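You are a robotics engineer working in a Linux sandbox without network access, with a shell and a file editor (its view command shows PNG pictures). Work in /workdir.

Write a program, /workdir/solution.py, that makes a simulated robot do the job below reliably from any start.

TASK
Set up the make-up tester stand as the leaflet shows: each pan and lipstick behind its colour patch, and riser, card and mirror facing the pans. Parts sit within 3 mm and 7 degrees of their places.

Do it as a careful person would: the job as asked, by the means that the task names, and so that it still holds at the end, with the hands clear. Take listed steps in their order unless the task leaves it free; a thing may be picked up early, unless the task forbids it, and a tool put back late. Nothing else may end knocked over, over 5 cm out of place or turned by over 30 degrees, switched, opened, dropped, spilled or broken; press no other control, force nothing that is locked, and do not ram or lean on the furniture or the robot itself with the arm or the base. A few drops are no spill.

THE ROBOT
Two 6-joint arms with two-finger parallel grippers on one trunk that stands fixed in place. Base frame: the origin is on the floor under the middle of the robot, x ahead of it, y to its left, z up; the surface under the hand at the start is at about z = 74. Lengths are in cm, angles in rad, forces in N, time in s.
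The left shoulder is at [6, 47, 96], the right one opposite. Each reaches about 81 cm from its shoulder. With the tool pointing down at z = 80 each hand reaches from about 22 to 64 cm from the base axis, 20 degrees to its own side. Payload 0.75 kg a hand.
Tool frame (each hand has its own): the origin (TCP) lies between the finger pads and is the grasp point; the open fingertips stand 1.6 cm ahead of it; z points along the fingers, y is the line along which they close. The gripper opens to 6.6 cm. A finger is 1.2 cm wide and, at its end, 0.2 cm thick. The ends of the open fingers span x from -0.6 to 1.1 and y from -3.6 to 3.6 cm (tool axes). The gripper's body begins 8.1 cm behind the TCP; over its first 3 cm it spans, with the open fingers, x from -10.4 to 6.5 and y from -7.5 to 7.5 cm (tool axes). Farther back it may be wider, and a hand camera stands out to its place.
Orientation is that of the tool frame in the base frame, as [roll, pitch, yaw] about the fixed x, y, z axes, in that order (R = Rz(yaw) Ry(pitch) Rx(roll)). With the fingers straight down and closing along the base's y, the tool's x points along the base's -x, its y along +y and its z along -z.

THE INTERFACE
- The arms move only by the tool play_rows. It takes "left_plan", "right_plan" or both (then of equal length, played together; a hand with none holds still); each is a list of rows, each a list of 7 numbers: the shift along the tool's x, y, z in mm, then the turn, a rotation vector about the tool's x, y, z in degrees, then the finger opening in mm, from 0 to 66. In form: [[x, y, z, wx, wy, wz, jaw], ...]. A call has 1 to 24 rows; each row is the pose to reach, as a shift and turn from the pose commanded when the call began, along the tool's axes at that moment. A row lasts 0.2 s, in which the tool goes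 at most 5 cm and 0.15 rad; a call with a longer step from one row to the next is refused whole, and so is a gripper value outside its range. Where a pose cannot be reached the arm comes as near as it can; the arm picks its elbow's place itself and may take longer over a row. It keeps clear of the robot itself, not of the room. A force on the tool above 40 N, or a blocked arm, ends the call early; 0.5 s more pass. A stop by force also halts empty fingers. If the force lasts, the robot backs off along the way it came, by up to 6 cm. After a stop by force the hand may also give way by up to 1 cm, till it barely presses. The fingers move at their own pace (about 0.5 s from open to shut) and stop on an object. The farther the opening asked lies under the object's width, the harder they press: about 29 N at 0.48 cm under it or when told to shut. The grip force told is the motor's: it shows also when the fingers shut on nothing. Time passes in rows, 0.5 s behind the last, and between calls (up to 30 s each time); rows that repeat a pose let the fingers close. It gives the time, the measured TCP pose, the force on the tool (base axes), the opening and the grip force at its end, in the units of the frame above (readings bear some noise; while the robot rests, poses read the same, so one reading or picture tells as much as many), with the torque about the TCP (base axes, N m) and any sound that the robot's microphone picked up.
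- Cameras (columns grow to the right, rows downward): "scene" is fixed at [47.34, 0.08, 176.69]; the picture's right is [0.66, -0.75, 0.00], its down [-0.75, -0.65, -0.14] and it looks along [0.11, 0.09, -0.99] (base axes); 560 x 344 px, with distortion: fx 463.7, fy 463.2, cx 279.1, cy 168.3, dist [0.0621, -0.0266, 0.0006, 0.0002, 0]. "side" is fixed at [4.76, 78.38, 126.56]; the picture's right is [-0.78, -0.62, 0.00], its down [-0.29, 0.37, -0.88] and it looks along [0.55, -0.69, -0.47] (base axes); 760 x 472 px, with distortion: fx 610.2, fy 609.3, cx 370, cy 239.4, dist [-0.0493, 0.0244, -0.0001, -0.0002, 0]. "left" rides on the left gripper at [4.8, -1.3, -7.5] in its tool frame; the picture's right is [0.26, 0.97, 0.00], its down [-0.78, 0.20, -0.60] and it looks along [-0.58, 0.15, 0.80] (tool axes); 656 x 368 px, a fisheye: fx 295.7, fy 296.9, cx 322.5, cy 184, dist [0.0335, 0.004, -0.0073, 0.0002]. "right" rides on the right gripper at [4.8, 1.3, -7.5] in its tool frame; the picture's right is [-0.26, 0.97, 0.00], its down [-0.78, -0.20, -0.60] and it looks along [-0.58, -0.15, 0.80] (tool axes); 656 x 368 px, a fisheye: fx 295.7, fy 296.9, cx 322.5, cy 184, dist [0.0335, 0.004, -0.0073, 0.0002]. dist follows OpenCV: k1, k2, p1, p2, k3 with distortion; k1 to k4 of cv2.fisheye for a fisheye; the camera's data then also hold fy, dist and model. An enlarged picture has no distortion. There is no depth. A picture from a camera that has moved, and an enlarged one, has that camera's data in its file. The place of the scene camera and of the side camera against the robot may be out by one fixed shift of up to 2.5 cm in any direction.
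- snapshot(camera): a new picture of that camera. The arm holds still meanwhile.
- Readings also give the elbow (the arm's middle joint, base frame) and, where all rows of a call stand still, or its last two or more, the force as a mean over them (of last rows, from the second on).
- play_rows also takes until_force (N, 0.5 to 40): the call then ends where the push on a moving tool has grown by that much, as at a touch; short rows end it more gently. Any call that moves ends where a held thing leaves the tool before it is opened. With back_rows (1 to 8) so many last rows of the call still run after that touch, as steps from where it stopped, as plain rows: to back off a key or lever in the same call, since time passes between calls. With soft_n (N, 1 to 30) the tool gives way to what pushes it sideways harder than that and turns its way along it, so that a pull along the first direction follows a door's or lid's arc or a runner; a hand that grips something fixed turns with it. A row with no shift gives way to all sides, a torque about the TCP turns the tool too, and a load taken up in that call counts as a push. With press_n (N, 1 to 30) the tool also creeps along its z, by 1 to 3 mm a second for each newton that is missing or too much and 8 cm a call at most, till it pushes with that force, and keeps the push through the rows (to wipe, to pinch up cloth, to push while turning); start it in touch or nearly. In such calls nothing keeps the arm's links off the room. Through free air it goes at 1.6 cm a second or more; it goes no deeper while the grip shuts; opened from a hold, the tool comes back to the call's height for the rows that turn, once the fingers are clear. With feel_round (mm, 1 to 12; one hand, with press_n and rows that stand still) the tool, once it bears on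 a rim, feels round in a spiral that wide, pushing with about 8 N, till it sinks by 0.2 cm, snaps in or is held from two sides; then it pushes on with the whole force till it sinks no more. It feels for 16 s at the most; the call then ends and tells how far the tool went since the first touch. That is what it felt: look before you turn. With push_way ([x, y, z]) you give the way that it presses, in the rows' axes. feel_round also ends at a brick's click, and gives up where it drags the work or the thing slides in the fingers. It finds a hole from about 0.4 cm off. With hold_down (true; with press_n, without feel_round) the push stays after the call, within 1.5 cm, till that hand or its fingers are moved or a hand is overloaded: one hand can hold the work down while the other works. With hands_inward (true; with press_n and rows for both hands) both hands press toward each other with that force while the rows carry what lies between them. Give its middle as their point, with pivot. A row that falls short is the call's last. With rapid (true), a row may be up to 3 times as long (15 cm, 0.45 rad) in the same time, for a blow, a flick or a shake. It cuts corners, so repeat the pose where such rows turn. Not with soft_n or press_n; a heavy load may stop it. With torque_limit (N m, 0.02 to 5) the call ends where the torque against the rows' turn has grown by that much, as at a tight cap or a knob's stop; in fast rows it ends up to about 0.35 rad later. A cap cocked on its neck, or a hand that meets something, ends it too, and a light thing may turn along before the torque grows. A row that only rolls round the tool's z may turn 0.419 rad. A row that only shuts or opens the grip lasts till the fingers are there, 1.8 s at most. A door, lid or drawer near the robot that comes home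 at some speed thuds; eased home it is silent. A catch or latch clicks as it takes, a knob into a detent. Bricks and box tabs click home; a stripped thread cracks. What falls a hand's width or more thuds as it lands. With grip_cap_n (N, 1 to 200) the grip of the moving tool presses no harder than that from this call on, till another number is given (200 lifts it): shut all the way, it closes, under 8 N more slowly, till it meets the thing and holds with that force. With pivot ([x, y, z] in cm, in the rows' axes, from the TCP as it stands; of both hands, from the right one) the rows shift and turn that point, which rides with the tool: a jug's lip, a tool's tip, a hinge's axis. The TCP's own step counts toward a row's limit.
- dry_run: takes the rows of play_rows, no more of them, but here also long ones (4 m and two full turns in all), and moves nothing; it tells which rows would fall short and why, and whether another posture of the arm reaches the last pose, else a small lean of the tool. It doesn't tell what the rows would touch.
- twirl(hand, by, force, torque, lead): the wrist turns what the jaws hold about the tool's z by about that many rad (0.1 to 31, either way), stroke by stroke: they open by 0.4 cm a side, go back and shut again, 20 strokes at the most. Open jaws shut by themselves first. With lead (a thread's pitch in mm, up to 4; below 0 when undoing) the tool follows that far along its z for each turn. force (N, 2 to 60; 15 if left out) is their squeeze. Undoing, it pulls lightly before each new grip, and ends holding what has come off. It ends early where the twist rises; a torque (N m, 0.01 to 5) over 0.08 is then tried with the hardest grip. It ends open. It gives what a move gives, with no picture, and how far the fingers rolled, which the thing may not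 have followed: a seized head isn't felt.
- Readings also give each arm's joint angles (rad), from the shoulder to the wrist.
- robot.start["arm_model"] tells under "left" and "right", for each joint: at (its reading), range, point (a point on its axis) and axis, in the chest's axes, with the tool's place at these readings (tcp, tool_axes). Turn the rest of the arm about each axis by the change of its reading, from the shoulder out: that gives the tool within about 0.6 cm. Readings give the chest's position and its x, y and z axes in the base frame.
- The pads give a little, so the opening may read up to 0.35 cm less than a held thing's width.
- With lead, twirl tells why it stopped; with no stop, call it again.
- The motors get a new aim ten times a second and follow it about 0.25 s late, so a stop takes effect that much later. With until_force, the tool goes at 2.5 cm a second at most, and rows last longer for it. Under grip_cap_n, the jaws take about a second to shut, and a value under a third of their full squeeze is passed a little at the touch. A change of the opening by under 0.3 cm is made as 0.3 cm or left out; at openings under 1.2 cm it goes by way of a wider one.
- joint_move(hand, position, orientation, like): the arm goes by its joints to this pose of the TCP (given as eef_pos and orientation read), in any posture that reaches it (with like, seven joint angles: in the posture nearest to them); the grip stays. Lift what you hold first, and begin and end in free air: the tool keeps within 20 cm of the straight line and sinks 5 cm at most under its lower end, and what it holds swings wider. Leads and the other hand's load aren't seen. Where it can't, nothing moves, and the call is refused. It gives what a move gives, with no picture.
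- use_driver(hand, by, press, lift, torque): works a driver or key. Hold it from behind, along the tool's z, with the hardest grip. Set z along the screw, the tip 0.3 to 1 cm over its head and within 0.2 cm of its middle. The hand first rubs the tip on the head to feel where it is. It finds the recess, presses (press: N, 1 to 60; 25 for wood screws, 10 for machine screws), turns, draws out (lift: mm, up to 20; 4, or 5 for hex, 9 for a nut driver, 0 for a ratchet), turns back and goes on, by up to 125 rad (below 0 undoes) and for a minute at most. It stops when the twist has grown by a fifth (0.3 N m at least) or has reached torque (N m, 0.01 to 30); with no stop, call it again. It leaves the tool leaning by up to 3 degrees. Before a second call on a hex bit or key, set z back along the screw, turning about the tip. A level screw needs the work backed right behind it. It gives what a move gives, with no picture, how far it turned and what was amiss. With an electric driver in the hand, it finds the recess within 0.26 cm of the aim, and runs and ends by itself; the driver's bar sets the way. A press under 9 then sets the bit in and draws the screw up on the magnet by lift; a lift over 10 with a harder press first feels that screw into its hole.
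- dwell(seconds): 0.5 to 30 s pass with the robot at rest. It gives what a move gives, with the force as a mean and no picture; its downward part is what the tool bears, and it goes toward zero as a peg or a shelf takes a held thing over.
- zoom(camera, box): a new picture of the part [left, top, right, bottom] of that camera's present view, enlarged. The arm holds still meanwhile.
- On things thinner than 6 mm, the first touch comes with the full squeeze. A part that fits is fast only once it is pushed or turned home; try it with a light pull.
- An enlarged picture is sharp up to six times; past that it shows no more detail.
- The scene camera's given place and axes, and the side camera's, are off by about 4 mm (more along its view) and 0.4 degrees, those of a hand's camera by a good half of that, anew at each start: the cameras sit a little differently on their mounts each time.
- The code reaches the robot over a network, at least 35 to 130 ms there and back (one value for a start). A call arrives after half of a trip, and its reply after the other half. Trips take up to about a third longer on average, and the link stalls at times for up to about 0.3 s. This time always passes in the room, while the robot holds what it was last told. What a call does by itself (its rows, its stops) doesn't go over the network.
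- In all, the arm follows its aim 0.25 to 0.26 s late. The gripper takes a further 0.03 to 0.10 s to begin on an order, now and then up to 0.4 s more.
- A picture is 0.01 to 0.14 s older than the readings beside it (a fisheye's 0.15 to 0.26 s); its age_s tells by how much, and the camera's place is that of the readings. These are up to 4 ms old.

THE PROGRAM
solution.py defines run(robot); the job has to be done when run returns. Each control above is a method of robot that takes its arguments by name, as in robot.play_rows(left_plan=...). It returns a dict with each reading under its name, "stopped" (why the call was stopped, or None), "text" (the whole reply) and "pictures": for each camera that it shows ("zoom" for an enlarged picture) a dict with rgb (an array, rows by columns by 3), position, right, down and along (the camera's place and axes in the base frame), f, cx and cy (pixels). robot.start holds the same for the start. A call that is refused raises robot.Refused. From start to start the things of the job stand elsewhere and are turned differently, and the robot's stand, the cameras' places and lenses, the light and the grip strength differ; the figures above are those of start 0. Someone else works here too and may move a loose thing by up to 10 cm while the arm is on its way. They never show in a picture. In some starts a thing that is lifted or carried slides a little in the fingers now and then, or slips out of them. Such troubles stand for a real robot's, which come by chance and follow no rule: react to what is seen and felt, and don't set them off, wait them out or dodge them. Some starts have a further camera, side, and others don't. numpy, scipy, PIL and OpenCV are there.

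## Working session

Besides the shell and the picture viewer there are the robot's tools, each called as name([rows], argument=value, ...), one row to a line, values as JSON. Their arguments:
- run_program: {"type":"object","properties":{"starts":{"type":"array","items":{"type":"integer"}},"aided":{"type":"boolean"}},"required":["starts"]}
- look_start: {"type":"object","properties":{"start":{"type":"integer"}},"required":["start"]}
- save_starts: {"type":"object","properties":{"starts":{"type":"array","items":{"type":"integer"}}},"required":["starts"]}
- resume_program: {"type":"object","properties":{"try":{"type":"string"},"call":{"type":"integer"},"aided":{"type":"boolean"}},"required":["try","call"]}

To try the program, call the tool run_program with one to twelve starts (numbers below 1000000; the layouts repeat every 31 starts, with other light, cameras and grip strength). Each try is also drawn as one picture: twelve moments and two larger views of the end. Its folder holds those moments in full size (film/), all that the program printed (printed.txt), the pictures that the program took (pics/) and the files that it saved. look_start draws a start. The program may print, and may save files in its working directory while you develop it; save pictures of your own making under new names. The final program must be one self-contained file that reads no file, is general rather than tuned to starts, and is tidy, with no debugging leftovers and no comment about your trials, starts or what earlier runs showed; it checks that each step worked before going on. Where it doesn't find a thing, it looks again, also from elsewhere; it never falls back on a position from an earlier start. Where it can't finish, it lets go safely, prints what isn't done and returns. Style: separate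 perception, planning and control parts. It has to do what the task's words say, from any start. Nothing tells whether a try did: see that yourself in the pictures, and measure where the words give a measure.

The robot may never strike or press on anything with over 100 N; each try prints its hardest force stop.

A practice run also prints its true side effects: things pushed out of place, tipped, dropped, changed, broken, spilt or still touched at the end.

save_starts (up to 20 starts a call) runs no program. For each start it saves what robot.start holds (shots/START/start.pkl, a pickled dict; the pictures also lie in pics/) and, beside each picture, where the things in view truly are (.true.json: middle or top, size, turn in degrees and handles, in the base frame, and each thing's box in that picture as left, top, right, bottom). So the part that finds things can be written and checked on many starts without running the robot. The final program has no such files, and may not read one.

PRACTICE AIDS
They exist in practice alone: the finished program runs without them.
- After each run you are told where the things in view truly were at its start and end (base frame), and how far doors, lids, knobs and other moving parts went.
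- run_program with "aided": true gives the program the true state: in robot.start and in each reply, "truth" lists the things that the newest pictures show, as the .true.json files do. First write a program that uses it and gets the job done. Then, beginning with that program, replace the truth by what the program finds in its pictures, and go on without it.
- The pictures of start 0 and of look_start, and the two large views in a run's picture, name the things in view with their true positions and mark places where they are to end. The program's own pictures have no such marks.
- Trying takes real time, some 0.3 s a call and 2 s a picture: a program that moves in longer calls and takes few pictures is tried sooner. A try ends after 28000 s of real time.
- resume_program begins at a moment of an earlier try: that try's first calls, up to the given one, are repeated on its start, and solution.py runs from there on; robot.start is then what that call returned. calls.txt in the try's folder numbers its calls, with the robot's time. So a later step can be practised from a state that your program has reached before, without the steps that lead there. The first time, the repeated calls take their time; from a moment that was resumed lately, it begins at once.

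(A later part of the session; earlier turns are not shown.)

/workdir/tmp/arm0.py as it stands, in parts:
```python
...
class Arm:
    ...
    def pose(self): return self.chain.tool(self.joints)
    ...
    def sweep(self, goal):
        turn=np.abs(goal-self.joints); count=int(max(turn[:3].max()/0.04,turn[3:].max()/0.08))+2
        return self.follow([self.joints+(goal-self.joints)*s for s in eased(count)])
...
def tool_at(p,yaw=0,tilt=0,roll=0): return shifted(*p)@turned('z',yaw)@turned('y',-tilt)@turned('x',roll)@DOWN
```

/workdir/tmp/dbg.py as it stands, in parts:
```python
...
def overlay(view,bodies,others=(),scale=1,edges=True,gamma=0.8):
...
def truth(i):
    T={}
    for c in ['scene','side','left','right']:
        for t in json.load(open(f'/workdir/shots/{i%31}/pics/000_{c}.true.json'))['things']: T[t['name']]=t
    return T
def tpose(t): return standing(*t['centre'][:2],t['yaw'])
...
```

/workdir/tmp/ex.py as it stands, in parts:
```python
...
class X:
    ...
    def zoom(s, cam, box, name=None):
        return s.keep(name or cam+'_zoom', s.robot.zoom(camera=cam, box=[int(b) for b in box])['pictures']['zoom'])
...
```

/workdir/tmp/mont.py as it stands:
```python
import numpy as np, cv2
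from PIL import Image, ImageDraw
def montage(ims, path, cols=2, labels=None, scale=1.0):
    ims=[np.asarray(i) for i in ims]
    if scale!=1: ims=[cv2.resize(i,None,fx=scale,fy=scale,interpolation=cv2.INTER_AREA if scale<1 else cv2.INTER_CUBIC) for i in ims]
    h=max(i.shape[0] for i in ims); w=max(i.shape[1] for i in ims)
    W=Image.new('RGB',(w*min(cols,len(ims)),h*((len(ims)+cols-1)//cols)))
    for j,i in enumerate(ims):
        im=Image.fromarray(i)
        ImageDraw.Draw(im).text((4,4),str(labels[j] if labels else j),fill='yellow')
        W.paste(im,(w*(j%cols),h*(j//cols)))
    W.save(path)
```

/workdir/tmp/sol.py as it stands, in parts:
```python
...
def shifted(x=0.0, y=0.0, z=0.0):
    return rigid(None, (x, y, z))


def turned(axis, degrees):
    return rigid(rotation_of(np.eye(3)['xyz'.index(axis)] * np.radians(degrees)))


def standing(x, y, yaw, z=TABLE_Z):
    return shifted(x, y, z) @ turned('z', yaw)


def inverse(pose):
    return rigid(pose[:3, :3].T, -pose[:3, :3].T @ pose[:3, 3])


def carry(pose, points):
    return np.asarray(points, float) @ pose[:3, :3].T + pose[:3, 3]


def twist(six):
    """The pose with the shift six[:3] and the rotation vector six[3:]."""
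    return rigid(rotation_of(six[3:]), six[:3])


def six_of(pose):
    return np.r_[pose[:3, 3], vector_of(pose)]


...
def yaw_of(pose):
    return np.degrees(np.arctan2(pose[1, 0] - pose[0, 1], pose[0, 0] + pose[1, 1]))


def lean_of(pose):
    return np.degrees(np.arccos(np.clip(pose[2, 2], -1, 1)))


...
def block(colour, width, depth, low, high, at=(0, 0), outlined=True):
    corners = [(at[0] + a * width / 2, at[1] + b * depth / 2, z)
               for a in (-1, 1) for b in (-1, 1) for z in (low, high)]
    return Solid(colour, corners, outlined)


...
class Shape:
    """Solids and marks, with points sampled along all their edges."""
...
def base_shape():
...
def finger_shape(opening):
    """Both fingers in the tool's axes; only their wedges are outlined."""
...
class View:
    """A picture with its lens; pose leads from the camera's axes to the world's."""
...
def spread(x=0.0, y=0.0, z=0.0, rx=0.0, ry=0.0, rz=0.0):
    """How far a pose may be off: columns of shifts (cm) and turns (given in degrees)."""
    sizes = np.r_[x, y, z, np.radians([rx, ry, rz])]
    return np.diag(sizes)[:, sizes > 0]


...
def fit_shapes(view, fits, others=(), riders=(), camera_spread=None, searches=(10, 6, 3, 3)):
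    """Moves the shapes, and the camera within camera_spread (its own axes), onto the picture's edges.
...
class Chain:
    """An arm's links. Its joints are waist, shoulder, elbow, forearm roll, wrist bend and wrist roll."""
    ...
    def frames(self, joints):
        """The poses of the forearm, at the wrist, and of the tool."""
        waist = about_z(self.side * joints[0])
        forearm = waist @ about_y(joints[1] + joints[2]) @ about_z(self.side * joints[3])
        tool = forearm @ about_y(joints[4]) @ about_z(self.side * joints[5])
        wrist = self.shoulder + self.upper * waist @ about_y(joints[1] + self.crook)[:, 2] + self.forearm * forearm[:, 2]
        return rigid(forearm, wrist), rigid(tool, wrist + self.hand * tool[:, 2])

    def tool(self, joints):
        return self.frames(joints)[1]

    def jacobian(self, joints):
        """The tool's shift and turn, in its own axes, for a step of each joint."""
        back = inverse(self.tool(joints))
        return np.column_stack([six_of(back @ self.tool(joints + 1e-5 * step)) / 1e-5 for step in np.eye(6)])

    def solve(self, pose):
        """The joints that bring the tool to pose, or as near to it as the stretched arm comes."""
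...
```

```bash
cd /workdir
cd tmp && cat > e4.py <<'EOF'
from arm0 import *
from scipy.optimize import least_squares
B=base_shape(); OUT={}
for st in(2,3):
    LOG,ML,bp,am=pickle.load(open(f'/workdir/runs/009_start{st}/log.pkl','rb'))
    for h in('left','right'):
        C=Chain(am[h],(0,0,96)); L=[x for x in LOG if x[1]==h]
        _,_,p,q,w=L[0]; v=View(p); v.pose=inverse(C.tool(q))@v.told_pose
        f=Fit(finger_shape(6.6),np.eye(4)); fit_shapes(v,[f],camera_spread=spread(.2,.2,.3,.2,.2,.2),searches=(16,10,6,3,3)); M=v.pose
        off=np.zeros(6); R=[]; rng=np.random.default_rng(0)
        for _,_,p,q,w in L[1:]:
            v=View(p); best=None
            for k in range(30):
                v.pose=C.tool(q+off+(k>0)*rng.normal(0,[.01,.01,.01,.04,.04,.02]))@M; f=Fit(B,bp)
                cov=fit_shapes(v,[f],riders=[(finger_shape(6.6),inverse(M))],camera_spread=spread(1,1,1,3,3,3),searches=(24,14,8,4,3,3))
                sc=f.share*min(f.seen,200)/200
                if best is None or sc>best[0]: best=(sc,v.pose,cov,k,f.seen)
                if sc>.72: break
            T=best[1]@inverse(M); d=C.solve(T)-q
            if best[0]>.6: off=d; R.append((q,T,best[2],M))
            print(st,h[0],round(best[0],2),best[3],q,np.round(d*1e3).astype(int))
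        OUT[st,h]=(C,R)
pickle.dump(OUT,open('e4.pkl','wb'))
EOF
time python3 e4.py
```

```text
2 l 0.95 0 [0.56 0.32 1.51 0.   1.3  0.92] [  7  12  -9 -36   6 -38]
2 l 0.96 0 [0.7  0.27 1.59 0.01 1.28 0.97] [  0  14 -10 -32  12 -47]
2 l 0.96 0 [0.49 0.41 1.54 0.28 1.26 1.28] [  9  16 -19 -41  20 -32]
2 l 0.94 0 [0.35 0.46 1.36 0.42 1.3  1.61] [  2   5  10 -26  -4 -50]
2 l 0.97 0 [0.54 0.41 1.53 0.32 1.1  1.83] [  0   7   2 -28   3 -47]
2 l 0.99 0 [0.52 0.35 1.49 0.2  1.22 1.93] [  2  16 -12 -30  12 -44]
2 l 0.96 0 [ 0.23 -0.02  2.1   0.6   0.84  1.78] [  7  12   4 -28  -3 -46]
2 l 0.85 0 [0.13 0.48 1.53 0.87 1.18 1.36] [  9  14 -12 -34   9 -30]
2 l 0.92 0 [-0.03  0.19  1.93  0.86  1.31  1.04] [ 12  10   1 -28  -3 -41]
2 l 0.97 0 [ 0.56  0.14  1.86 -0.03  0.79  0.08] [  6  12  -8 -30   6 -44]
2 l 0.98 0 [ 0.65  0.07  2.03 -0.11  0.56  0.21] [  4  13 -11 -26  11 -49]
2 l 0.95 0 [ 0.81  0.12  2.02 -0.25  0.62  0.54] [  2  11 -10 -27  11 -52]
2 l 0.96 0 [ 0.77  0.1   2.09 -0.78  0.57  1.26] [  2  10  -5 -32   1 -47]
2 l 0.93 0 [ 1.01 -0.01  2.24 -1.07  0.56  1.58] [ -4   8  -4 -25  -3 -56]
2 l 0.94 0 [ 0.72 -0.06  2.25  0.21  0.39 -0.32] [  5  11  -8 -32  12 -42]
2 l 0.96 0 [ 0.51  0.1   2.11  0.79  0.49 -1.2 ] [ 11  10  -6 -40   4 -29]
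2 l 0.88 0 [ 0.2  -0.01  2.34  1.14  0.76 -1.93] [ 16   7  -5 -38   3 -23]
2 l 0.95 0 [ 0.1   0.08  2.26  1.37  0.99 -2.18] [ 21   2  -2 -35  -7 -23]
2 l 0.94 0 [ 0.07  0.3   1.81  0.91  1.11 -1.88] [ 16   4   2 -27   0 -34]
2 l 0.95 0 [ 0.61  0.31  1.59 -0.04  1.24 -1.69] [  7   3   6 -32  -1 -37]
2 l 0.95 0 [ 0.67  0.47  1.33 -0.17  1.33 -1.57] [  5   9  -3 -28   7 -40]
2 l 0.95 0 [ 0.57  0.6   1.12  0.39  1.37 -1.46] [  8   6   0 -31   5 -39]
2 l 0.92 0 [ 0.56  0.69  0.97  0.18  1.31 -0.83] [  7   8  -5 -29   6 -38]
2 l 0.96 0 [ 0.84  0.67  1.1  -0.26  1.58 -0.91] [  1  19 -25 -27  21 -48]
2 l 0.84 0 [ 1.08  0.89  0.82 -0.5   1.98 -0.78] [  3  27 -43 -41  30 -59]
2 l 0.79 0 [ 1.21  0.33  1.9  -1.12  1.18 -1.03] [ -2   3   7 -39  -3 -40]
2 r 0.8 0 [ 0.71  0.5   1.29  0.62  1.1  -1.3 ] [ -8 -23  29  37 -41 -89]
2 r 0.81 0 [ 0.78  0.57  1.13  0.44  1.17 -1.05] [ -7 -20  24  35 -35 -85]
2 r 0.66 0 [ 0.67  0.78  0.78  0.32  1.47 -1.26] [ -6 -51  90  38 -79 -96]
2 r 0.92 0 [ 0.83  0.6   1.1   0.27  0.83 -0.45] [ -4 -25  42  32 -53 -82]
2 r 0.94 0 [ 1.07  0.65  1.07 -0.13  0.9   0.27] [ -1 -17  14  25 -26 -73]
2 r 0.91 0 [ 1.05  0.43  1.38 -0.22  0.8   0.4 ] [  0  -8  -4  29  -6 -72]
2 r 0.81 0 [ 0.98  0.26  1.53 -0.26  1.07  0.8 ] [  8  -8  -6  26  -4 -65]
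2 r 0.94 0 [ 1.05  0.46  1.37 -0.48  0.88  0.92] [ -1 -13   7  36  -8 -80]
2 r 0.95 0 [ 1.    0.26  1.82 -1.09  0.35  1.3 ] [  0 -15  14  38 -17 -82]
2 r 0.75 0 [0.64 0.49 1.3  0.38 0.85 2.44] [ -10  -27   47   55  -55 -105]
2 r 0.91 0 [0.72 0.69 0.89 0.37 1.4  1.96] [ -14  -33   65   50  -61 -102]
2 r 0.81 0 [0.5  0.53 1.36 0.78 1.23 1.46] [ -14  -17   35   46  -39 -107]
2 r 0.9 0 [ 0.88  0.31  1.8   0.88  0.37 -1.13] [ -2 -22  19   3 -36 -48]
2 r 0.88 0 [ 1.07  0.39  1.41 -0.31  1.02 -2.34] [ -8 -23  33  40 -49 -86]
2 r 0.84 0 [ 1.11  0.41  1.56 -0.9   0.85 -1.68] [-12 -19  33  37 -54 -81]
2 r 0.81 0 [ 1.3   0.72  1.04 -0.79  1.13 -1.76] [ -4 -24  39  34 -44 -74]
3 l 0.95 0 [ 0.56  0.31  1.51 -0.    1.3   0.92] [ 20 -20  30 -28 -56  37]
3 l 0.97 0 [0.35 0.57 1.21 0.25 1.47 1.15] [ 13 -33  63 -22 -76  21]
3 l 0.95 0 [0.36 0.46 1.35 0.42 1.29 1.61] [ 10 -29  51 -20 -66  19]
3 l 0.96 0 [0.53 0.4  1.54 0.32 1.1  1.83] [ 14 -24  40 -20 -64  24]
3 l 0.96 0 [0.52 0.35 1.49 0.2  1.22 1.92] [ 16 -25  48 -15 -74  25]
3 l 0.99 0 [ 0.83  0.56  1.27 -0.44  1.36  1.72] [ 23 -19  33 -27 -51  49]
3 l 1.0 0 [ 0.77  0.83  0.82 -0.5   1.54  1.7 ] [ 24 -24  52 -32 -55  54]
3 l 0.97 0 [0.57 0.81 0.75 0.11 1.75 0.57] [ 16 -36  61 -26 -70  34]
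3 l 0.92 0 [0.14 0.46 1.53 0.88 1.17 1.37] [  9 -34  61  -9 -70  -1]
3 l 0.93 0 [-0.03  0.19  1.92  0.85  1.32  1.04] [  6 -22  45 -17 -64   5]
3 l 0.96 0 [0.24 0.   2.1  0.6  0.83 1.78] [ 12 -29  40 -14 -61  16]
3 l 0.96 0 [ 0.63  0.16  1.92 -0.61  0.51  0.92] [ 27 -21  27 -57 -41  72]
3 l 0.83 0 [ 0.8   0.1   2.01 -0.24  0.64  0.52] [ 35 -13  15 -52 -38  76]
3 l 0.94 0 [ 0.65  0.08  2.04 -0.11  0.55  0.21] [ 31 -19  21 -54 -43  73]
3 l 0.97 0 [ 0.56  0.14  1.86 -0.04  0.78  0.08] [ 27 -21  26 -41 -49  57]
3 l 0.81 0 [ 0.71 -0.09  2.26  0.22  0.38 -0.33] [ 39 -16  16 -99 -51 123]
3 l 0.96 0 [ 0.51  0.1   2.11  0.79  0.48 -1.19] [ 30 -25  29 -42 -70  56]
3 l 0.81 0 [ 0.21 -0.01  2.34  1.13  0.77 -1.92] [ 26 -39  36 -23 -67  38]
3 l 0.95 0 [ 0.08  0.3   1.8   0.91  1.09 -1.88] [ 12 -31  50 -15 -67  17]
3 l 0.96 0 [ 0.67  0.47  1.33 -0.18  1.33 -1.57] [ 20 -27  43 -25 -64  45]
3 l 0.94 0 [ 0.8   0.57  1.18 -0.4   1.51 -1.25] [ 18 -13  23 -17 -48  32]
3 l 0.96 0 [ 0.89  0.6   1.2  -0.4   1.63 -0.94] [ 22  -6  10 -23 -40  39]
3 l 0.86 0 [ 1.16  0.68  1.31 -0.9   1.69 -1.  ] [ 22  -3   4 -10 -32  39]
3 l 0.91 0 [ 1.21  0.31  1.9  -1.12  1.18 -1.03] [ 34   3   2 -16 -24  40]
3 l 0.93 0 [ 0.88  0.3   1.7  -0.71  1.13 -1.44] [ 29 -14  22 -32 -39  50]
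3 l 0.77 0 [ 1.    0.01  2.23 -1.06  0.56  1.58] [ 42 -12  10 -29 -18  55]
3 r 0.88 0 [ 0.63  0.62  1.03  0.1   1.13 -0.3 ] [-33  -6   4  96 -13 -29]
3 r 0.94 0 [ 0.83  0.6   1.1   0.27  0.83 -0.45] [-36  -3   0  96   2 -26]
3 r 0.85 0 [ 0.78  0.56  1.14  0.44  1.17 -1.05] [-30  -5   2  93  -3 -21]
3 r 0.76 0 [ 0.66  0.79  0.76  0.33  1.48 -1.26] [-26 -21  38  95 -27 -26]
3 r 0.93 0 [ 1.29  0.72  1.03 -0.79  1.13 -1.76] [-26 -24  36  78 -25  -2]
3 r 0.92 0 [ 1.12  0.82  0.88 -0.83  0.96 -1.93] [-26 -26  54  74 -32   9]
3 r 0.72 19 [ 0.88  0.31  1.8   0.89  0.38 -1.13] [-31 -12   4 108   5 -44]
3 r 0.9 0 [ 1.05  0.42  1.38 -0.22  0.79  0.4 ] [-34 -13  -2 105  -4 -37]
3 r 0.78 0 [ 0.98  0.26  1.53 -0.26  1.08  0.8 ] [-31  -9   1  92  -9 -30]
3 r 0.9 0 [ 1.05  0.46  1.37 -0.49  0.89  0.93] [-37 -17  16 100 -19 -33]
3 r 0.94 0 [ 0.99  0.26  1.81 -1.07  0.34  1.28] [-34  -8   1 103 -18 -35]
3 r 0.86 0 [0.64 0.49 1.31 0.37 0.84 2.45] [-32 -17  34 107 -31 -49]
3 r 0.85 0 [0.6  0.48 1.32 0.27 0.77 2.68] [-31 -11  33 109 -29 -52]
3 r 0.93 0 [0.99 0.51 1.4  0.62 0.38 2.38] [-32 -11  27 163 -19 -98]
3 r 0.92 0 [0.78 0.71 1.11 0.86 0.83 1.9 ] [-24 -16  46 119 -38 -61]
3 r 0.94 0 [0.73 0.15 1.98 0.85 0.55 1.89] [-36  -8  17 125  -7 -69]
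real	0m22.970s
user	0m22.620s
sys	0m0.335s
```

```bash
cd /workdir/tmp && cat > e5.py <<'EOF'
from arm0 import *
from scipy.optimize import least_squares
O=pickle.load(open('e4.pkl','rb'))
def torques(C,q):
    F,T=C.frames(q); J=C.jacobian(q); g=T[:3,:3].T@[0,0,-1.]
    wrench=np.r_[g,np.cross([0,0,-12],g)]
    return J.T@wrench/50   # hand weight
for mode in('off','flex','flex+mount'):
  print(mode)
  for key,(C,R) in O.items():
    TQ=[torques(C,q) for q,*_ in R]
    def model(x,q,t): return standing(x[6],x[7],0,0)@C.tool(q+x[:6]+(mode!='off')*x[8:14]*t)@twist(x[14:20]*(mode=='flex+mount'))
    def res(x,raw=False):
        E=[six_of(inverse(model(x,q,t)@M)@T@M) for (q,T,cv,M),t in zip(R,TQ)]
        if raw: return np.array([six_of(inverse(model(x,q,t))@T) for (q,T,cv,M),t in zip(R,TQ)])
        return np.r_[np.concatenate([np.linalg.solve(np.linalg.cholesky(cv+np.diag([.02]*3+[.001]*3)**2),e) for e,(q,T,cv,M) in zip(E,R)]),x[:6]/.05,x[6:8]/.05,x[8:14]/.1,x[14:17]/.1,x[17:]/.005]
    s=least_squares(res,np.zeros(20),loss='soft_l1'); x=s.x
    print(key,round(s.cost/len(R),1),(x[:6]*1e3).round(),x[6:8],(x[8:14]*1e3).round(),x[14:]*[1,1,1,57,57,57],'rms',np.sqrt((res(x,True)**2).mean(0))*[1,1,1,57,57,57])
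EOF
python3 e5.py
```

```text
off
(2, 'left') 6.8 [  9.   3.   5. -34.   7. -36.] [ 0.37 -0.08] [0. 0. 0. 0. 0. 0.] [0. 0. 0. 0. 0. 0.] rms [0.12 0.12 0.07 0.23 0.22 0.1 ]
(2, 'right') 7.6 [-12.  -8.   9.  36. -34. -89.] [-0.55 -0.07] [0. 0. 0. 0. 0. 0.] [0. 0. 0. 0. 0. 0.] rms [0.17 0.13 0.15 0.38 0.35 0.12]
(3, 'left') 6.6 [  5.   3.  -5. -26. -46.  25.] [-1.1  -0.12] [0. 0. 0. 0. 0. 0.] [0. 0. 0. 0. 0. 0.] rms [0.1  0.09 0.09 0.21 0.21 0.15]
(3, 'right') 12.0 [-22.   4. -13.  85.  -4. -13.] [-0.   -0.54] [0. 0. 0. 0. 0. 0.] [0. 0. 0. 0. 0. 0.] rms [0.29 0.15 0.17 0.26 0.29 0.21]
flex
(2, 'left') 6.3 [  9.  -3.  16. -34.   6. -37.] [ 0.39 -0.12] [ -0.   5. -15.  -4. -21.   0.] [0. 0. 0. 0. 0. 0.] rms [0.12 0.11 0.07 0.21 0.21 0.08]
(2, 'right') 7.1 [-11. -21.  29.  37. -35. -88.] [-0.4 -0. ] [ -0.   8. -24.  34.  18.   0.] [0. 0. 0. 0. 0. 0.] rms [0.16 0.13 0.14 0.39 0.33 0.1 ]
(3, 'left') 6.4 [  5.  -6.   1. -26. -47.  25.] [-1.01 -0.16] [ 0.  7. -3. 10. 10.  0.] [0. 0. 0. 0. 0. 0.] rms [0.1  0.09 0.1  0.2  0.22 0.15]
(3, 'right') 11.2 [-23. -17. -10.  86.  -6. -14.] [-0.01 -0.38] [  0.  16.   5. -18.   0.   0.] [0. 0. 0. 0. 0. 0.] rms [0.28 0.15 0.16 0.28 0.27 0.23]
flex+mount
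(2, 'left') 2.8 [  8.  -8.  15. -33.   3. -38.] [ 0.42 -0.11] [ -0.   2.   0. -16. -11.   0.] [-0.15 -0.06  0.13  0.02 -0.02  0.02] rms [0.05 0.06 0.06 0.18 0.18 0.08]
(2, 'right') 5.1 [-11. -18.  32.  39. -33. -89.] [-0.4  -0.03] [ -0.  12. -39.  11.   5.   0.] [-0.04  0.06 -0.17  0.29  0.12 -0.03] rms [0.12 0.11 0.14 0.26 0.23 0.1 ]
(3, 'left') 5.8 [  5.  -5.  -1. -25. -48.  25.] [-1.02 -0.15] [0. 6. 1. 8. 3. 0.] [-0.06 -0.03  0.01 -0.15  0.03 -0.01] rms [0.08 0.1  0.09 0.21 0.21 0.15]
(3, 'right') 9.8 [-23. -12.  -3.  87.  -5. -16.] [-0.04 -0.5 ] [ 0. 12. -7. -5. -4. -0.] [-0.16 -0.    0.09 -0.09 -0.01 -0.01] rms [0.17 0.14 0.16 0.23 0.26 0.21]
```

```bash
cd /workdir
python3 - <<'EOF'
import pickle,numpy as np
np.set_printoptions(precision=2,suppress=True)
R=[]
for i in range(40):
    s=pickle.load(open(f'/workdir/shots/{i}/start.pkl','rb')); c=s['pictures']['scene']
    R.append([*c['position'],*c['right'],*c['along'],c['f'],'side' in s['pictures'],*s['left_eef_pos'],*s['right_eef_pos']])
R=np.array(R); print(R.min(0)); print(R.max(0)); print(R[:,10].mean()); print(np.degrees(np.arctan2(R[:,4],R[:,3])).round())
print([i for i in range(40) if R[i,10]])
EOF
cat > solution.py <<'EOF'
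import sys; sys.path.insert(0,'/workdir/tmp')
from arm0 import *
def run(robot):
    A={h:Arm(robot,h) for h in('left','right')}
    for h,a in A.items(): a.sweep(a.chain.solve(tool_at((20,-a.chain.side*58,102),0)))
    P=[robot.snapshot(camera='scene')['pictures']['scene']]
    for j in range(3):
        for i in range(3):
            P.append(robot.zoom(camera='scene',box=[i*180,j*110,i*180+200,j*110+124])['pictures']['zoom'])
    S=robot.snapshot(camera='side')['pictures']['side'] if 'side' in robot.start['pictures'] else None
    pickle.dump(([dict(p) for p in P],S and dict(S)),open('log.pkl','wb'))
EOF
```

```text
[ -4.36 -37.88 168.05  -1.    -1.     0.    -0.21  -0.32  -1.   284.4
   1.    30.06  15.9   98.83  27.78 -67.13  95.19]
[ 67.03  46.31 220.05   0.98   0.93   0.     0.36   0.38  -0.91 463.7
   1.    44.57  40.43 109.13  37.49   0.76 107.32]
1.0
[ -49.   65.   39.   12.  -42.  162.   16.   23.  157.  -36.  -94.  124.
  111.  138.  -90. -146.  -91.   27.  -91.  -68. -134.  -87.  175. -100.
  133.  -74.   43.  -81. -136.  150.   21.  -53.   28.  161.  150.  176.
   28.   22.   62.  157.]
[0, 1, 2, 3, 4, 5, 6, 7, 8, 9, 10, 11, 12, 13, 14, 15, 16, 17, 18, 19, 20, 21, 22, 23, 24, 25, 26, 27, 28, 29, 30, 31, 32, 33, 34, 35, 36, 37, 38, 39]
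```

run_program(starts=[25,22,16,7,12,29])

```text
start 25: the program ran to its end; ended at 19 s after 15 calls; force stops 0; side effects: none; picture: runs/012_start25/film.png
truly, at the start (base frame, cm): white tester base middle [49.5, 12.2, 76.1], turned 92.0 degrees; black lipstick riser middle [36.9, 9.1, 75.4], turned -90.0 degrees; blue eyeshadow pan middle [36.4, 26.3, 74.7], turned -84.0 degrees; grey eyeshadow pan middle [34.8, 35.8, 74.7], turned 114.0 degrees; brown eyeshadow pan middle [44.3, 30.5, 74.7], turned -63.0 degrees; pink eyeshadow pan middle [54.6, 43.6, 74.7], turned -108.0 degrees; orange eyeshadow pan middle [50.1, 32.7, 74.7], turned 43.0 degrees; green eyeshadow pan middle [44.5, 42.0, 74.7], turned -73.0 degrees; gold eyeshadow pan middle [57.0, 31.1, 74.7], turned -104.0 degrees; purple eyeshadow pan middle [63.7, 39.2, 74.7], turned -74.0 degrees; orange tester lipstick middle [37.5, -6.1, 77.7], turned -87.0 degrees; purple tester lipstick middle [47.6, -4.5, 77.7], turned -89.0 degrees; red tester lipstick middle [43.5, -4.4, 77.7], turned -81.0 degrees; pink tester lipstick middle [38.0, -14.1, 77.7], turned -56.0 degrees; big blusher brush middle [51.5, -9.4, 80.9], turned -91.0 degrees; slim eyeshadow brush middle [51.4, -13.9, 80.7], turned -91.0 degrees
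truly, at the end (base frame, cm): white tester base middle [49.5, 12.2, 76.1], turned 92.0 degrees; black lipstick riser middle [36.9, 9.1, 75.4], turned -90.0 degrees; blue eyeshadow pan middle [36.4, 26.3, 74.7], turned -84.0 degrees; grey eyeshadow pan middle [34.8, 35.8, 74.7], turned 114.0 degrees; brown eyeshadow pan middle [44.3, 30.5, 74.7], turned -63.0 degrees; pink eyeshadow pan middle [54.6, 43.6, 74.7], turned -108.0 degrees; orange eyeshadow pan middle [50.1, 32.7, 74.7], turned 43.0 degrees; green eyeshadow pan middle [44.5, 42.0, 74.7], turned -73.0 degrees; gold eyeshadow pan middle [57.0, 31.1, 74.7], turned -104.0 degrees; purple eyeshadow pan middle [63.7, 39.2, 74.7], turned -74.0 degrees; orange tester lipstick middle [37.5, -6.1, 77.7], turned -87.0 degrees; purple tester lipstick middle [47.6, -4.5, 77.7], turned -89.0 degrees; red tester lipstick middle [43.5, -4.4, 77.7], turned -81.0 degrees; pink tester lipstick middle [38.0, -14.1, 77.7], turned -56.0 degrees; big blusher brush middle [51.5, -9.4, 80.9], turned -91.0 degrees; slim eyeshadow brush middle [51.4, -13.9, 80.7], turned -91.0 degrees

start 22: the program ran to its end; ended at 19 s after 15 calls; force stops 0; side effects: none; picture: runs/012_start22/film.png
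truly, at the start (base frame, cm): white tester base middle [57.0, 13.8, 76.1], turned -90.0 degrees; black lipstick riser middle [41.4, 10.3, 75.4], turned -79.0 degrees; blue eyeshadow pan middle [42.4, 30.9, 74.7], turned -94.0 degrees; grey eyeshadow pan middle [41.6, 41.2, 74.7], turned -103.0 degrees; brown eyeshadow pan middle [42.5, 25.7, 74.7], turned -43.0 degrees; pink eyeshadow pan middle [48.8, 29.8, 74.7], turned -84.0 degrees; orange eyeshadow pan middle [57.4, 29.3, 74.7], turned -99.0 degrees; green eyeshadow pan middle [57.3, 38.9, 74.7], turned -66.0 degrees; gold eyeshadow pan middle [62.0, 30.0, 74.7], turned -92.0 degrees; purple eyeshadow pan middle [67.0, 42.1, 74.7], turned -64.0 degrees; orange tester lipstick middle [40.9, -7.4, 77.7], turned 6.0 degrees; purple tester lipstick middle [50.9, -16.5, 77.7], turned 7.0 degrees; red tester lipstick middle [45.9, -7.6, 77.7], turned -95.0 degrees; pink tester lipstick middle [41.6, -3.2, 77.7], turned -76.0 degrees; big blusher brush middle [58.6, -9.0, 80.9], turned -103.0 degrees; slim eyeshadow brush middle [57.6, -13.4, 80.7], turned -103.0 degrees
truly, at the end (base frame, cm): white tester base middle [57.0, 13.8, 76.1], turned -90.0 degrees; black lipstick riser middle [41.4, 10.3, 75.4], turned -79.0 degrees; blue eyeshadow pan middle [42.4, 30.9, 74.7], turned -94.0 degrees; grey eyeshadow pan middle [41.6, 41.2, 74.7], turned -103.0 degrees; brown eyeshadow pan middle [42.5, 25.7, 74.7], turned -43.0 degrees; pink eyeshadow pan middle [48.8, 29.8, 74.7], turned -84.0 degrees; orange eyeshadow pan middle [57.4, 29.3, 74.7], turned -99.0 degrees; green eyeshadow pan middle [57.3, 38.9, 74.7], turned -66.0 degrees; gold eyeshadow pan middle [62.0, 30.0, 74.7], turned -92.0 degrees; purple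 eyeshadow pan middle [67.0, 42.1, 74.7], turned -64.0 degrees; orange tester lipstick middle [40.9, -7.4, 77.7], turned 6.0 degrees; purple tester lipstick middle [50.9, -16.5, 77.7], turned 7.0 degrees; red tester lipstick middle [45.9, -7.6, 77.7], turned -95.0 degrees; pink tester lipstick middle [41.6, -3.2, 77.7], turned -76.0 degrees; big blusher brush middle [58.6, -9.0, 80.9], turned -103.0 degrees; slim eyeshadow brush middle [57.6, -13.4, 80.7], turned -103.0 degrees

start 16: the program ran to its end; ended at 15 s after 14 calls; force stops 0; side effects: none; picture: runs/012_start16/film.png
truly, at the start (base frame, cm): white tester base middle [56.2, 11.5, 76.1], turned -88.0 degrees; black lipstick riser middle [41.4, 8.6, 75.4], turned 107.0 degrees; blue eyeshadow pan middle [47.4, 27.4, 74.7], turned -90.0 degrees; grey eyeshadow pan middle [53.4, 44.4, 74.7], turned -69.0 degrees; brown eyeshadow pan middle [53.3, 27.3, 74.7], turned -88.0 degrees; pink eyeshadow pan middle [40.9, 28.3, 74.7], turned -116.0 degrees; orange eyeshadow pan middle [52.5, 33.8, 74.7], turned -92.0 degrees; green eyeshadow pan middle [47.0, 33.6, 74.7], turned -80.0 degrees; gold eyeshadow pan middle [59.2, 32.3, 74.7], turned 123.0 degrees; purple eyeshadow pan middle [62.7, 37.6, 74.7], turned -62.0 degrees; orange tester lipstick middle [43.2, -4.8, 77.7], turned -84.0 degrees; purple tester lipstick middle [42.9, -16.7, 77.7], turned -74.0 degrees; red tester lipstick middle [52.1, -6.5, 77.7], turned -87.0 degrees; pink tester lipstick middle [49.1, -14.5, 77.7], turned -84.0 degrees; big blusher brush middle [57.0, -10.2, 80.9], turned -86.0 degrees; slim eyeshadow brush middle [57.3, -14.7, 80.7], turned -86.0 degrees
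truly, at the end (base frame, cm): white tester base middle [56.2, 11.5, 76.1], turned -88.0 degrees; black lipstick riser middle [41.4, 8.6, 75.4], turned 107.0 degrees; blue eyeshadow pan middle [47.4, 27.4, 74.7], turned -90.0 degrees; grey eyeshadow pan middle [53.4, 44.4, 74.7], turned -69.0 degrees; brown eyeshadow pan middle [53.3, 27.3, 74.7], turned -88.0 degrees; pink eyeshadow pan middle [40.9, 28.3, 74.7], turned -116.0 degrees; orange eyeshadow pan middle [52.5, 33.8, 74.7], turned -92.0 degrees; green eyeshadow pan middle [47.0, 33.6, 74.7], turned -80.0 degrees; gold eyeshadow pan middle [59.2, 32.3, 74.7], turned 123.0 degrees; purple eyeshadow pan middle [62.7, 37.6, 74.7], turned -62.0 degrees; orange tester lipstick middle [43.2, -4.8, 77.7], turned -84.0 degrees; purple tester lipstick middle [42.9, -16.7, 77.7], turned -74.0 degrees; red tester lipstick middle [52.1, -6.5, 77.7], turned -87.0 degrees; pink tester lipstick middle [49.1, -14.5, 77.7], turned -84.0 degrees; big blusher brush middle [57.0, -10.2, 80.9], turned -86.0 degrees; slim eyeshadow brush middle [57.3, -14.7, 80.7], turned -86.0 degrees

start 7: the program ran to its end; ended at 19 s after 15 calls; force stops 0; side effects: none; picture: runs/012_start7/film.png
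truly, at the start (base frame, cm): white tester base middle [50.8, 12.0, 76.1], turned -88.0 degrees; black lipstick riser middle [37.8, 5.7, 75.4], turned -96.0 degrees; blue eyeshadow pan middle [39.0, 30.8, 74.7], turned 66.0 degrees; grey eyeshadow pan middle [35.1, 25.6, 74.7], turned -91.0 degrees; brown eyeshadow pan middle [44.5, 27.7, 74.7], turned -81.0 degrees; pink eyeshadow pan middle [40.8, 39.5, 74.7], turned -126.0 degrees; orange eyeshadow pan middle [50.3, 31.9, 74.7], turned -33.0 degrees; green eyeshadow pan middle [50.8, 42.0, 74.7], turned 136.0 degrees; gold eyeshadow pan middle [58.5, 32.1, 74.7], turned -101.0 degrees; purple eyeshadow pan middle [57.2, 41.1, 74.7], turned -168.0 degrees; orange tester lipstick middle [37.0, -7.1, 77.7], turned -89.0 degrees; purple tester lipstick middle [36.6, -12.9, 77.7], turned -68.0 degrees; red tester lipstick middle [43.1, -4.6, 77.7], turned -80.0 degrees; pink tester lipstick middle [42.0, -8.9, 77.7], turned -80.0 degrees; big blusher brush middle [52.0, -7.9, 80.9], turned -84.0 degrees; slim eyeshadow brush middle [52.5, -12.4, 80.7], turned -84.0 degrees
truly, at the end (base frame, cm): white tester base middle [50.8, 12.0, 76.1], turned -88.0 degrees; black lipstick riser middle [37.8, 5.7, 75.4], turned -96.0 degrees; blue eyeshadow pan middle [39.0, 30.8, 74.7], turned 66.0 degrees; grey eyeshadow pan middle [35.1, 25.6, 74.7], turned -91.0 degrees; brown eyeshadow pan middle [44.5, 27.7, 74.7], turned -81.0 degrees; pink eyeshadow pan middle [40.8, 39.5, 74.7], turned -126.0 degrees; orange eyeshadow pan middle [50.3, 31.9, 74.7], turned -33.0 degrees; green eyeshadow pan middle [50.8, 42.0, 74.7], turned 136.0 degrees; gold eyeshadow pan middle [58.5, 32.1, 74.7], turned -101.0 degrees; purple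 eyeshadow pan middle [57.2, 41.1, 74.7], turned -168.0 degrees; orange tester lipstick middle [37.0, -7.1, 77.7], turned -89.0 degrees; purple tester lipstick middle [36.6, -12.9, 77.7], turned -68.0 degrees; red tester lipstick middle [43.1, -4.6, 77.7], turned -80.0 degrees; pink tester lipstick middle [42.0, -8.9, 77.7], turned -80.0 degrees; big blusher brush middle [52.0, -7.9, 80.9], turned -84.0 degrees; slim eyeshadow brush middle [52.5, -12.4, 80.7], turned -84.0 degrees

start 12: the program ran to its end; ended at 18 s after 15 calls; force stops 0; side effects: none; picture: runs/012_start12/film.png
truly, at the start (base frame, cm): white tester base middle [50.1, 14.3, 76.1], turned -95.0 degrees; black lipstick riser middle [34.0, 17.5, 75.4], turned -86.0 degrees; blue eyeshadow pan middle [34.7, 31.3, 74.7], turned -70.0 degrees; grey eyeshadow pan middle [38.5, 40.0, 74.7], turned -177.0 degrees; brown eyeshadow pan middle [43.7, 32.2, 74.7], turned -100.0 degrees; pink eyeshadow pan middle [45.4, 38.0, 74.7], turned -73.0 degrees; orange eyeshadow pan middle [52.3, 30.4, 74.7], turned 54.0 degrees; green eyeshadow pan middle [51.7, 39.8, 74.7], turned -66.0 degrees; gold eyeshadow pan middle [57.7, 31.0, 74.7], turned -102.0 degrees; purple eyeshadow pan middle [57.4, 39.6, 74.7], turned -93.0 degrees; orange tester lipstick middle [36.0, -6.3, 77.7], turned -96.0 degrees; purple tester lipstick middle [39.6, -2.8, 77.7], turned -91.0 degrees; red tester lipstick middle [52.0, -2.6, 77.7], turned -115.0 degrees; pink tester lipstick middle [40.6, -12.1, 77.7], turned -96.0 degrees; big blusher brush middle [52.2, -10.2, 80.9], turned -106.0 degrees; slim eyeshadow brush middle [50.9, -14.6, 80.7], turned -106.0 degrees
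truly, at the end (base frame, cm): white tester base middle [50.1, 14.3, 76.1], turned -95.0 degrees; black lipstick riser middle [34.0, 17.5, 75.4], turned -86.0 degrees; blue eyeshadow pan middle [34.7, 31.3, 74.7], turned -70.0 degrees; grey eyeshadow pan middle [38.5, 40.0, 74.7], turned -177.0 degrees; brown eyeshadow pan middle [43.7, 32.2, 74.7], turned -100.0 degrees; pink eyeshadow pan middle [45.4, 38.0, 74.7], turned -73.0 degrees; orange eyeshadow pan middle [52.3, 30.4, 74.7], turned 54.0 degrees; green eyeshadow pan middle [51.7, 39.8, 74.7], turned -66.0 degrees; gold eyeshadow pan middle [57.7, 31.0, 74.7], turned -102.0 degrees; purple eyeshadow pan middle [57.4, 39.6, 74.7], turned -93.0 degrees; orange tester lipstick middle [36.0, -6.3, 77.7], turned -96.0 degrees; purple tester lipstick middle [39.6, -2.8, 77.7], turned -91.0 degrees; red tester lipstick middle [52.0, -2.6, 77.7], turned -115.0 degrees; pink tester lipstick middle [40.6, -12.1, 77.7], turned -96.0 degrees; big blusher brush middle [52.2, -10.2, 80.9], turned -106.0 degrees; slim eyeshadow brush middle [50.9, -14.6, 80.7], turned -106.0 degrees

start 29: the program ran to its end; ended at 20 s after 15 calls; force stops 0; side effects: none; picture: runs/012_start29/film.png
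truly, at the start (base frame, cm): white tester base middle [56.2, 14.2, 76.1], turned -91.0 degrees; black lipstick riser middle [40.4, 16.9, 75.4], turned -80.0 degrees; blue eyeshadow pan middle [42.0, 33.0, 74.7], turned -47.0 degrees; grey eyeshadow pan middle [39.9, 38.7, 74.7], turned -71.0 degrees; brown eyeshadow pan middle [48.2, 29.7, 74.7], turned -65.0 degrees; pink eyeshadow pan middle [44.7, 39.4, 74.7], turned -84.0 degrees; orange eyeshadow pan middle [54.6, 30.9, 74.7], turned -102.0 degrees; green eyeshadow pan middle [55.7, 43.6, 74.7], turned 152.0 degrees; gold eyeshadow pan middle [54.5, 35.8, 74.7], turned -74.0 degrees; purple eyeshadow pan middle [59.7, 35.1, 74.7], turned -74.0 degrees; orange tester lipstick middle [42.3, -7.3, 77.7], turned -88.0 degrees; purple tester lipstick middle [40.2, -12.1, 77.7], turned -88.0 degrees; red tester lipstick middle [39.3, -1.1, 77.7], turned -69.0 degrees; pink tester lipstick middle [38.1, -7.9, 77.7], turned -79.0 degrees; big blusher brush middle [54.8, -4.0, 80.9], turned -75.0 degrees; slim eyeshadow brush middle [55.9, -8.3, 80.7], turned -75.0 degrees
truly, at the end (base frame, cm): white tester base middle [56.2, 14.2, 76.1], turned -91.0 degrees; black lipstick riser middle [40.4, 16.9, 75.4], turned -80.0 degrees; blue eyeshadow pan middle [42.0, 33.0, 74.7], turned -47.0 degrees; grey eyeshadow pan middle [39.9, 38.7, 74.7], turned -71.0 degrees; brown eyeshadow pan middle [48.2, 29.7, 74.7], turned -65.0 degrees; pink eyeshadow pan middle [44.7, 39.4, 74.7], turned -84.0 degrees; orange eyeshadow pan middle [54.6, 30.9, 74.7], turned -102.0 degrees; green eyeshadow pan middle [55.7, 43.6, 74.7], turned 152.0 degrees; gold eyeshadow pan middle [54.5, 35.8, 74.7], turned -74.0 degrees; purple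 eyeshadow pan middle [59.7, 35.1, 74.7], turned -74.0 degrees; orange tester lipstick middle [42.3, -7.3, 77.7], turned -88.0 degrees; purple tester lipstick middle [40.2, -12.1, 77.7], turned -88.0 degrees; red tester lipstick middle [39.3, -1.1, 77.7], turned -69.0 degrees; pink tester lipstick middle [38.1, -7.9, 77.7], turned -79.0 degrees; big blusher brush middle [54.8, -4.0, 80.9], turned -75.0 degrees; slim eyeshadow brush middle [55.9, -8.3, 80.7], turned -75.0 degrees
```

```bash
cd /workdir/tmp && cat > s1.py <<'EOF'
from dbg import *
def stitched(tiles, corners):
    """One picture from enlarged pictures of a fixed camera, wide enough to show the corners."""
    first = View(tiles[0])
    focal = np.median([tile['f'] for tile in tiles])
    seen = carry(inverse(first.pose), corners)
    flat = focal * seen[:, :2] / seen[:, 2:]
    centre, size = -flat.min(0), np.ptp(flat, axis=0).astype(int)
    rgb = np.zeros((size[1], size[0], 3), np.uint8)
    for tile in tiles:
        scale = focal / tile['f']
        warp = np.array([[scale, 0, centre[0] - scale * tile['cx']], [0, scale, centre[1] - scale * tile['cy']]])
        inner = np.zeros(tile['rgb'].shape[:2], np.uint8)
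        inner[3:-3, 3:-3] = 1
        covered = cv2.warpAffine(inner, warp, size, flags=cv2.INTER_NEAREST) > 0
        rgb[covered] = cv2.warpAffine(tile['rgb'], warp, size, flags=cv2.INTER_CUBIC)[covered]
    return {**tiles[0], 'rgb': rgb, 'f': focal, 'fy': focal, 'cx': centre[0], 'cy': centre[1]}
AREA=np.array([(x,y,z) for x in(26,82) for y in(-30,56) for z in(74,90)],float)
if __name__=='__main__':
    ims=[]
    for st in(25,22,16,7,12,29):
        P,S=pickle.load(open(f'/workdir/runs/012_start{st}/log.pkl','rb'))
        print(st,P[0]['rgb'].shape,P[0]['f'],P[0]['position'],[(round(p['f']),round(p.get('fy',0))) for p in P[1:4]],P[1]['rgb'].shape,np.abs(P[1]['along']-P[0]['along']).max(),S is not None)
        v=View(stitched(P[1:],AREA)); print(v.size)
        im=np.uint8(255*np.clip(v.image/1.25,0,1)**.8); ims.append(cv2.resize(im,None,fx=520/max(v.size),fy=520/max(v.size),interpolation=cv2.INTER_AREA))
    montage(ims,'m.png',3)
EOF
python3 s1.py
```

```text
25 (344, 560, 3) 435.2 [ 20.55   1.74 171.56] [(1212, 0), (1216, 0), (1213, 0)] (344, 560, 3) 0.0 True
[1355  999]
22 (344, 560, 3) 381.0 [ 49.04  18.68 177.82] [(1064, 0), (1068, 0), (1064, 0)] (344, 560, 3) 0.0 True
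[ 763 1098]
16 (344, 560, 3) 463.7 [  5.8   11.42 220.05] [(1291, 0), (1294, 0), (1291, 0)] (344, 560, 3) 0.0 True
[856 528]
7 (344, 560, 3) 336.4 [ 49.11 -11.79 171.86] [(942, 0), (945, 0), (942, 0)] (344, 560, 3) 0.0 True
[ 936 1111]
12 (344, 560, 3) 463.7 [ 61.32  15.86 170.65] [(1291, 0), (1294, 0), (1291, 0)] (344, 560, 3) 0.0 True
[1610 1349]
29 (344, 560, 3) 318.1 [ 54.38  14.46 177.19] [(891, 0), (895, 0), (892, 0)] (344, 560, 3) 0.0 True
[ 944 1066]
```

View /workdir/tmp/m.png

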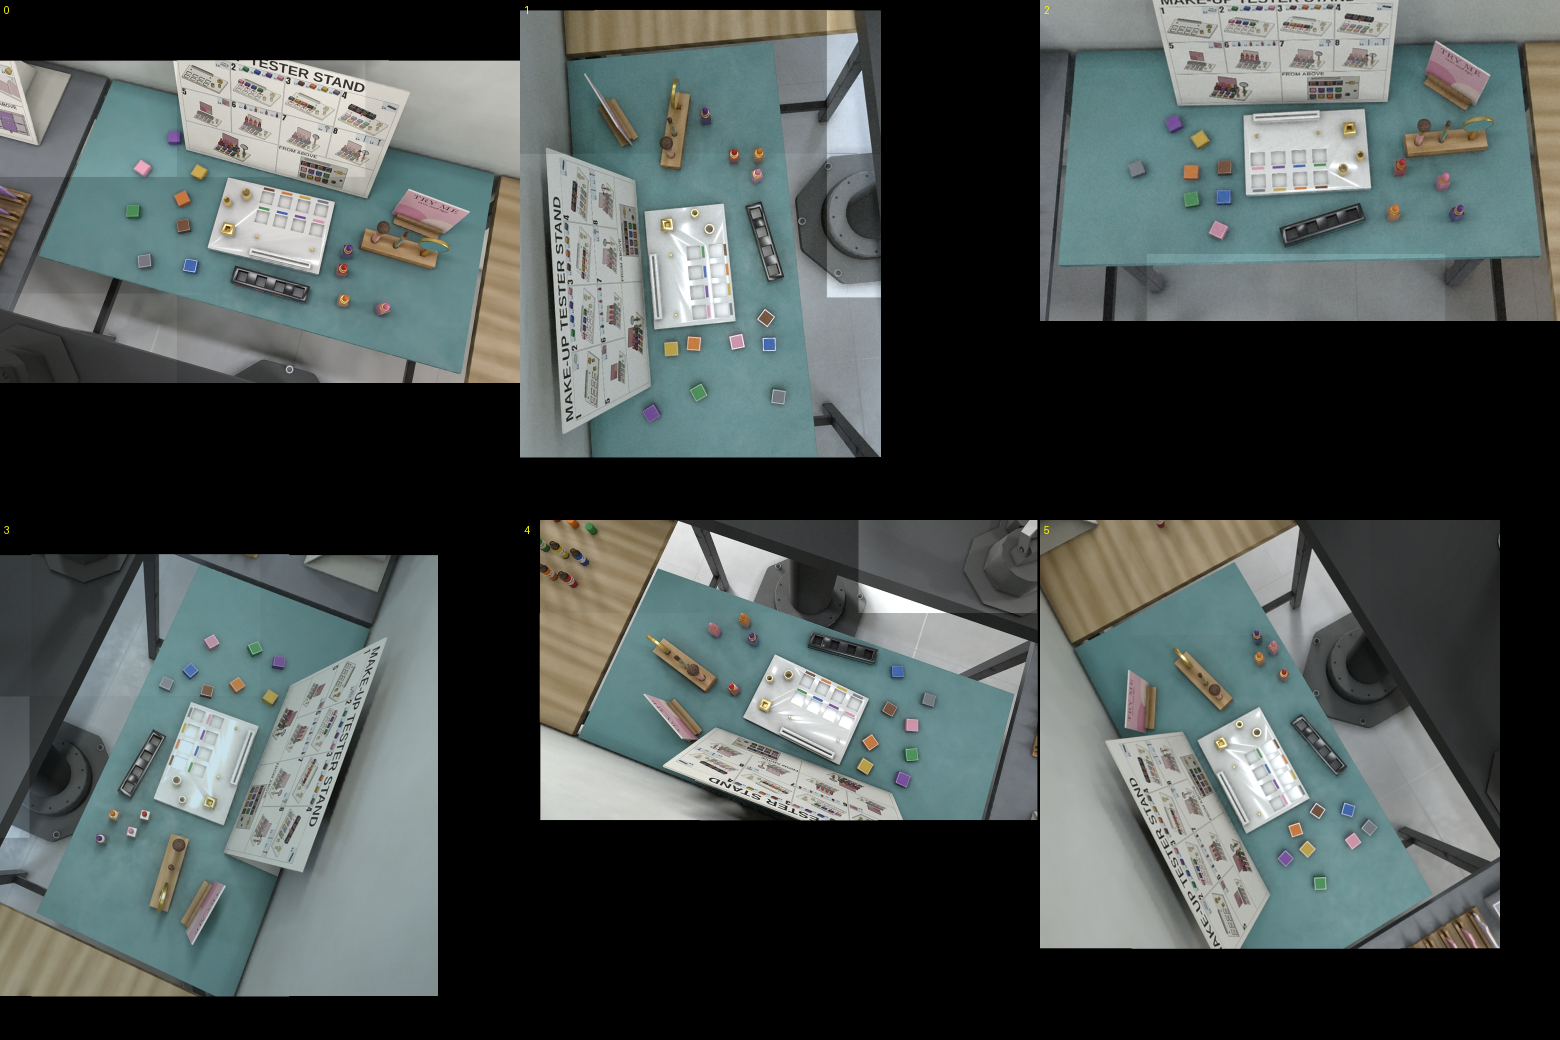

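```bash
cd /workdir/tmp && cat > s2.py <<'EOF'
from s1 import *
import time
def board(W,H): 
    return Shape([block('white',W,.3,0,H,(0,.15))],step=.6)
ims=[]
for st in(25,22,16,29):
    P,S=pickle.load(open(f'/workdir/runs/012_start{st}/log.pkl','rb')); T=truth(st); bp=tpose(T['white tester base'])
    for nm,v in(('scene',View(stitched(P[1:],AREA))),('side',View(S))):
        best=None; p0=v.pose
        for dx in(-1.5,0,1.5):
          for dy in(-1.5,0,1.5):
            v.pose=shifted(dx,dy,0)@p0; f=Fit(base_shape(),bp); fit_shapes(v,[f],camera_spread=spread(1.5,1.5,1.5,.3,.3,.3),searches=(16,10,6,3,3))
            if best is None or f.share>best[0]: best=(f.share,v.pose)
        v.pose=best[1]; bb=None
        for x0 in(2,4,6):
          for y0 in(-3,0,3):
            f=Fit(board(38,27),standing(bp[0,3]+8.2+x0,bp[1,3]+y0,-90)@turned('x',-20),spread(2,2,2,5,0,4)); fit_shapes(v,[f],searches=(24,16,10,6,3,3))
            if bb is None or f.share>bb.share: bb=f
        print(st,nm,round(best[0],2),round(bb.share,2),bb.pose[:3,3]-bp[:3,3],yaw_of(bb.pose),lean_of(bb.pose))
        if st in(22,16):
            im=overlay(v,[(bb.shape,bb.pose)]); ims.append(cv2.resize(im,None,fx=700/max(v.size),fy=700/max(v.size),interpolation=cv2.INTER_AREA))
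montage(ims,'m.png',2)
EOF
python3 s2.py
```

```text
25 scene 0.94 0.52 [12.32  0.54 -0.8 ] -90.67970382400479 13.233114366218887
25 side 0.51 0.54 [13.71  2.88 -1.53] -90.91202954448016 16.25526818031428
22 scene 0.89 0.65 [9.9  4.63 0.51] -90.59404573890409 20.628287468567102
22 side 0.21 0.18 [ 9.26 -0.02 -0.41] -90.09779541516356 16.307894554114558
16 scene 0.75 0.58 [10.62  2.49  0.31] -90.10605219538745 17.37735654109437
16 side 0.51 0.47 [12.15  4.59 -1.29] -89.71822689534763 16.352280827931185
29 scene 0.76 0.6 [10.3   2.47  0.07] -90.76737951913009 20.790417291601173
29 side 0.52 0.19 [9.31 3.29 0.76] -86.0906538166048 16.46583831075022
```

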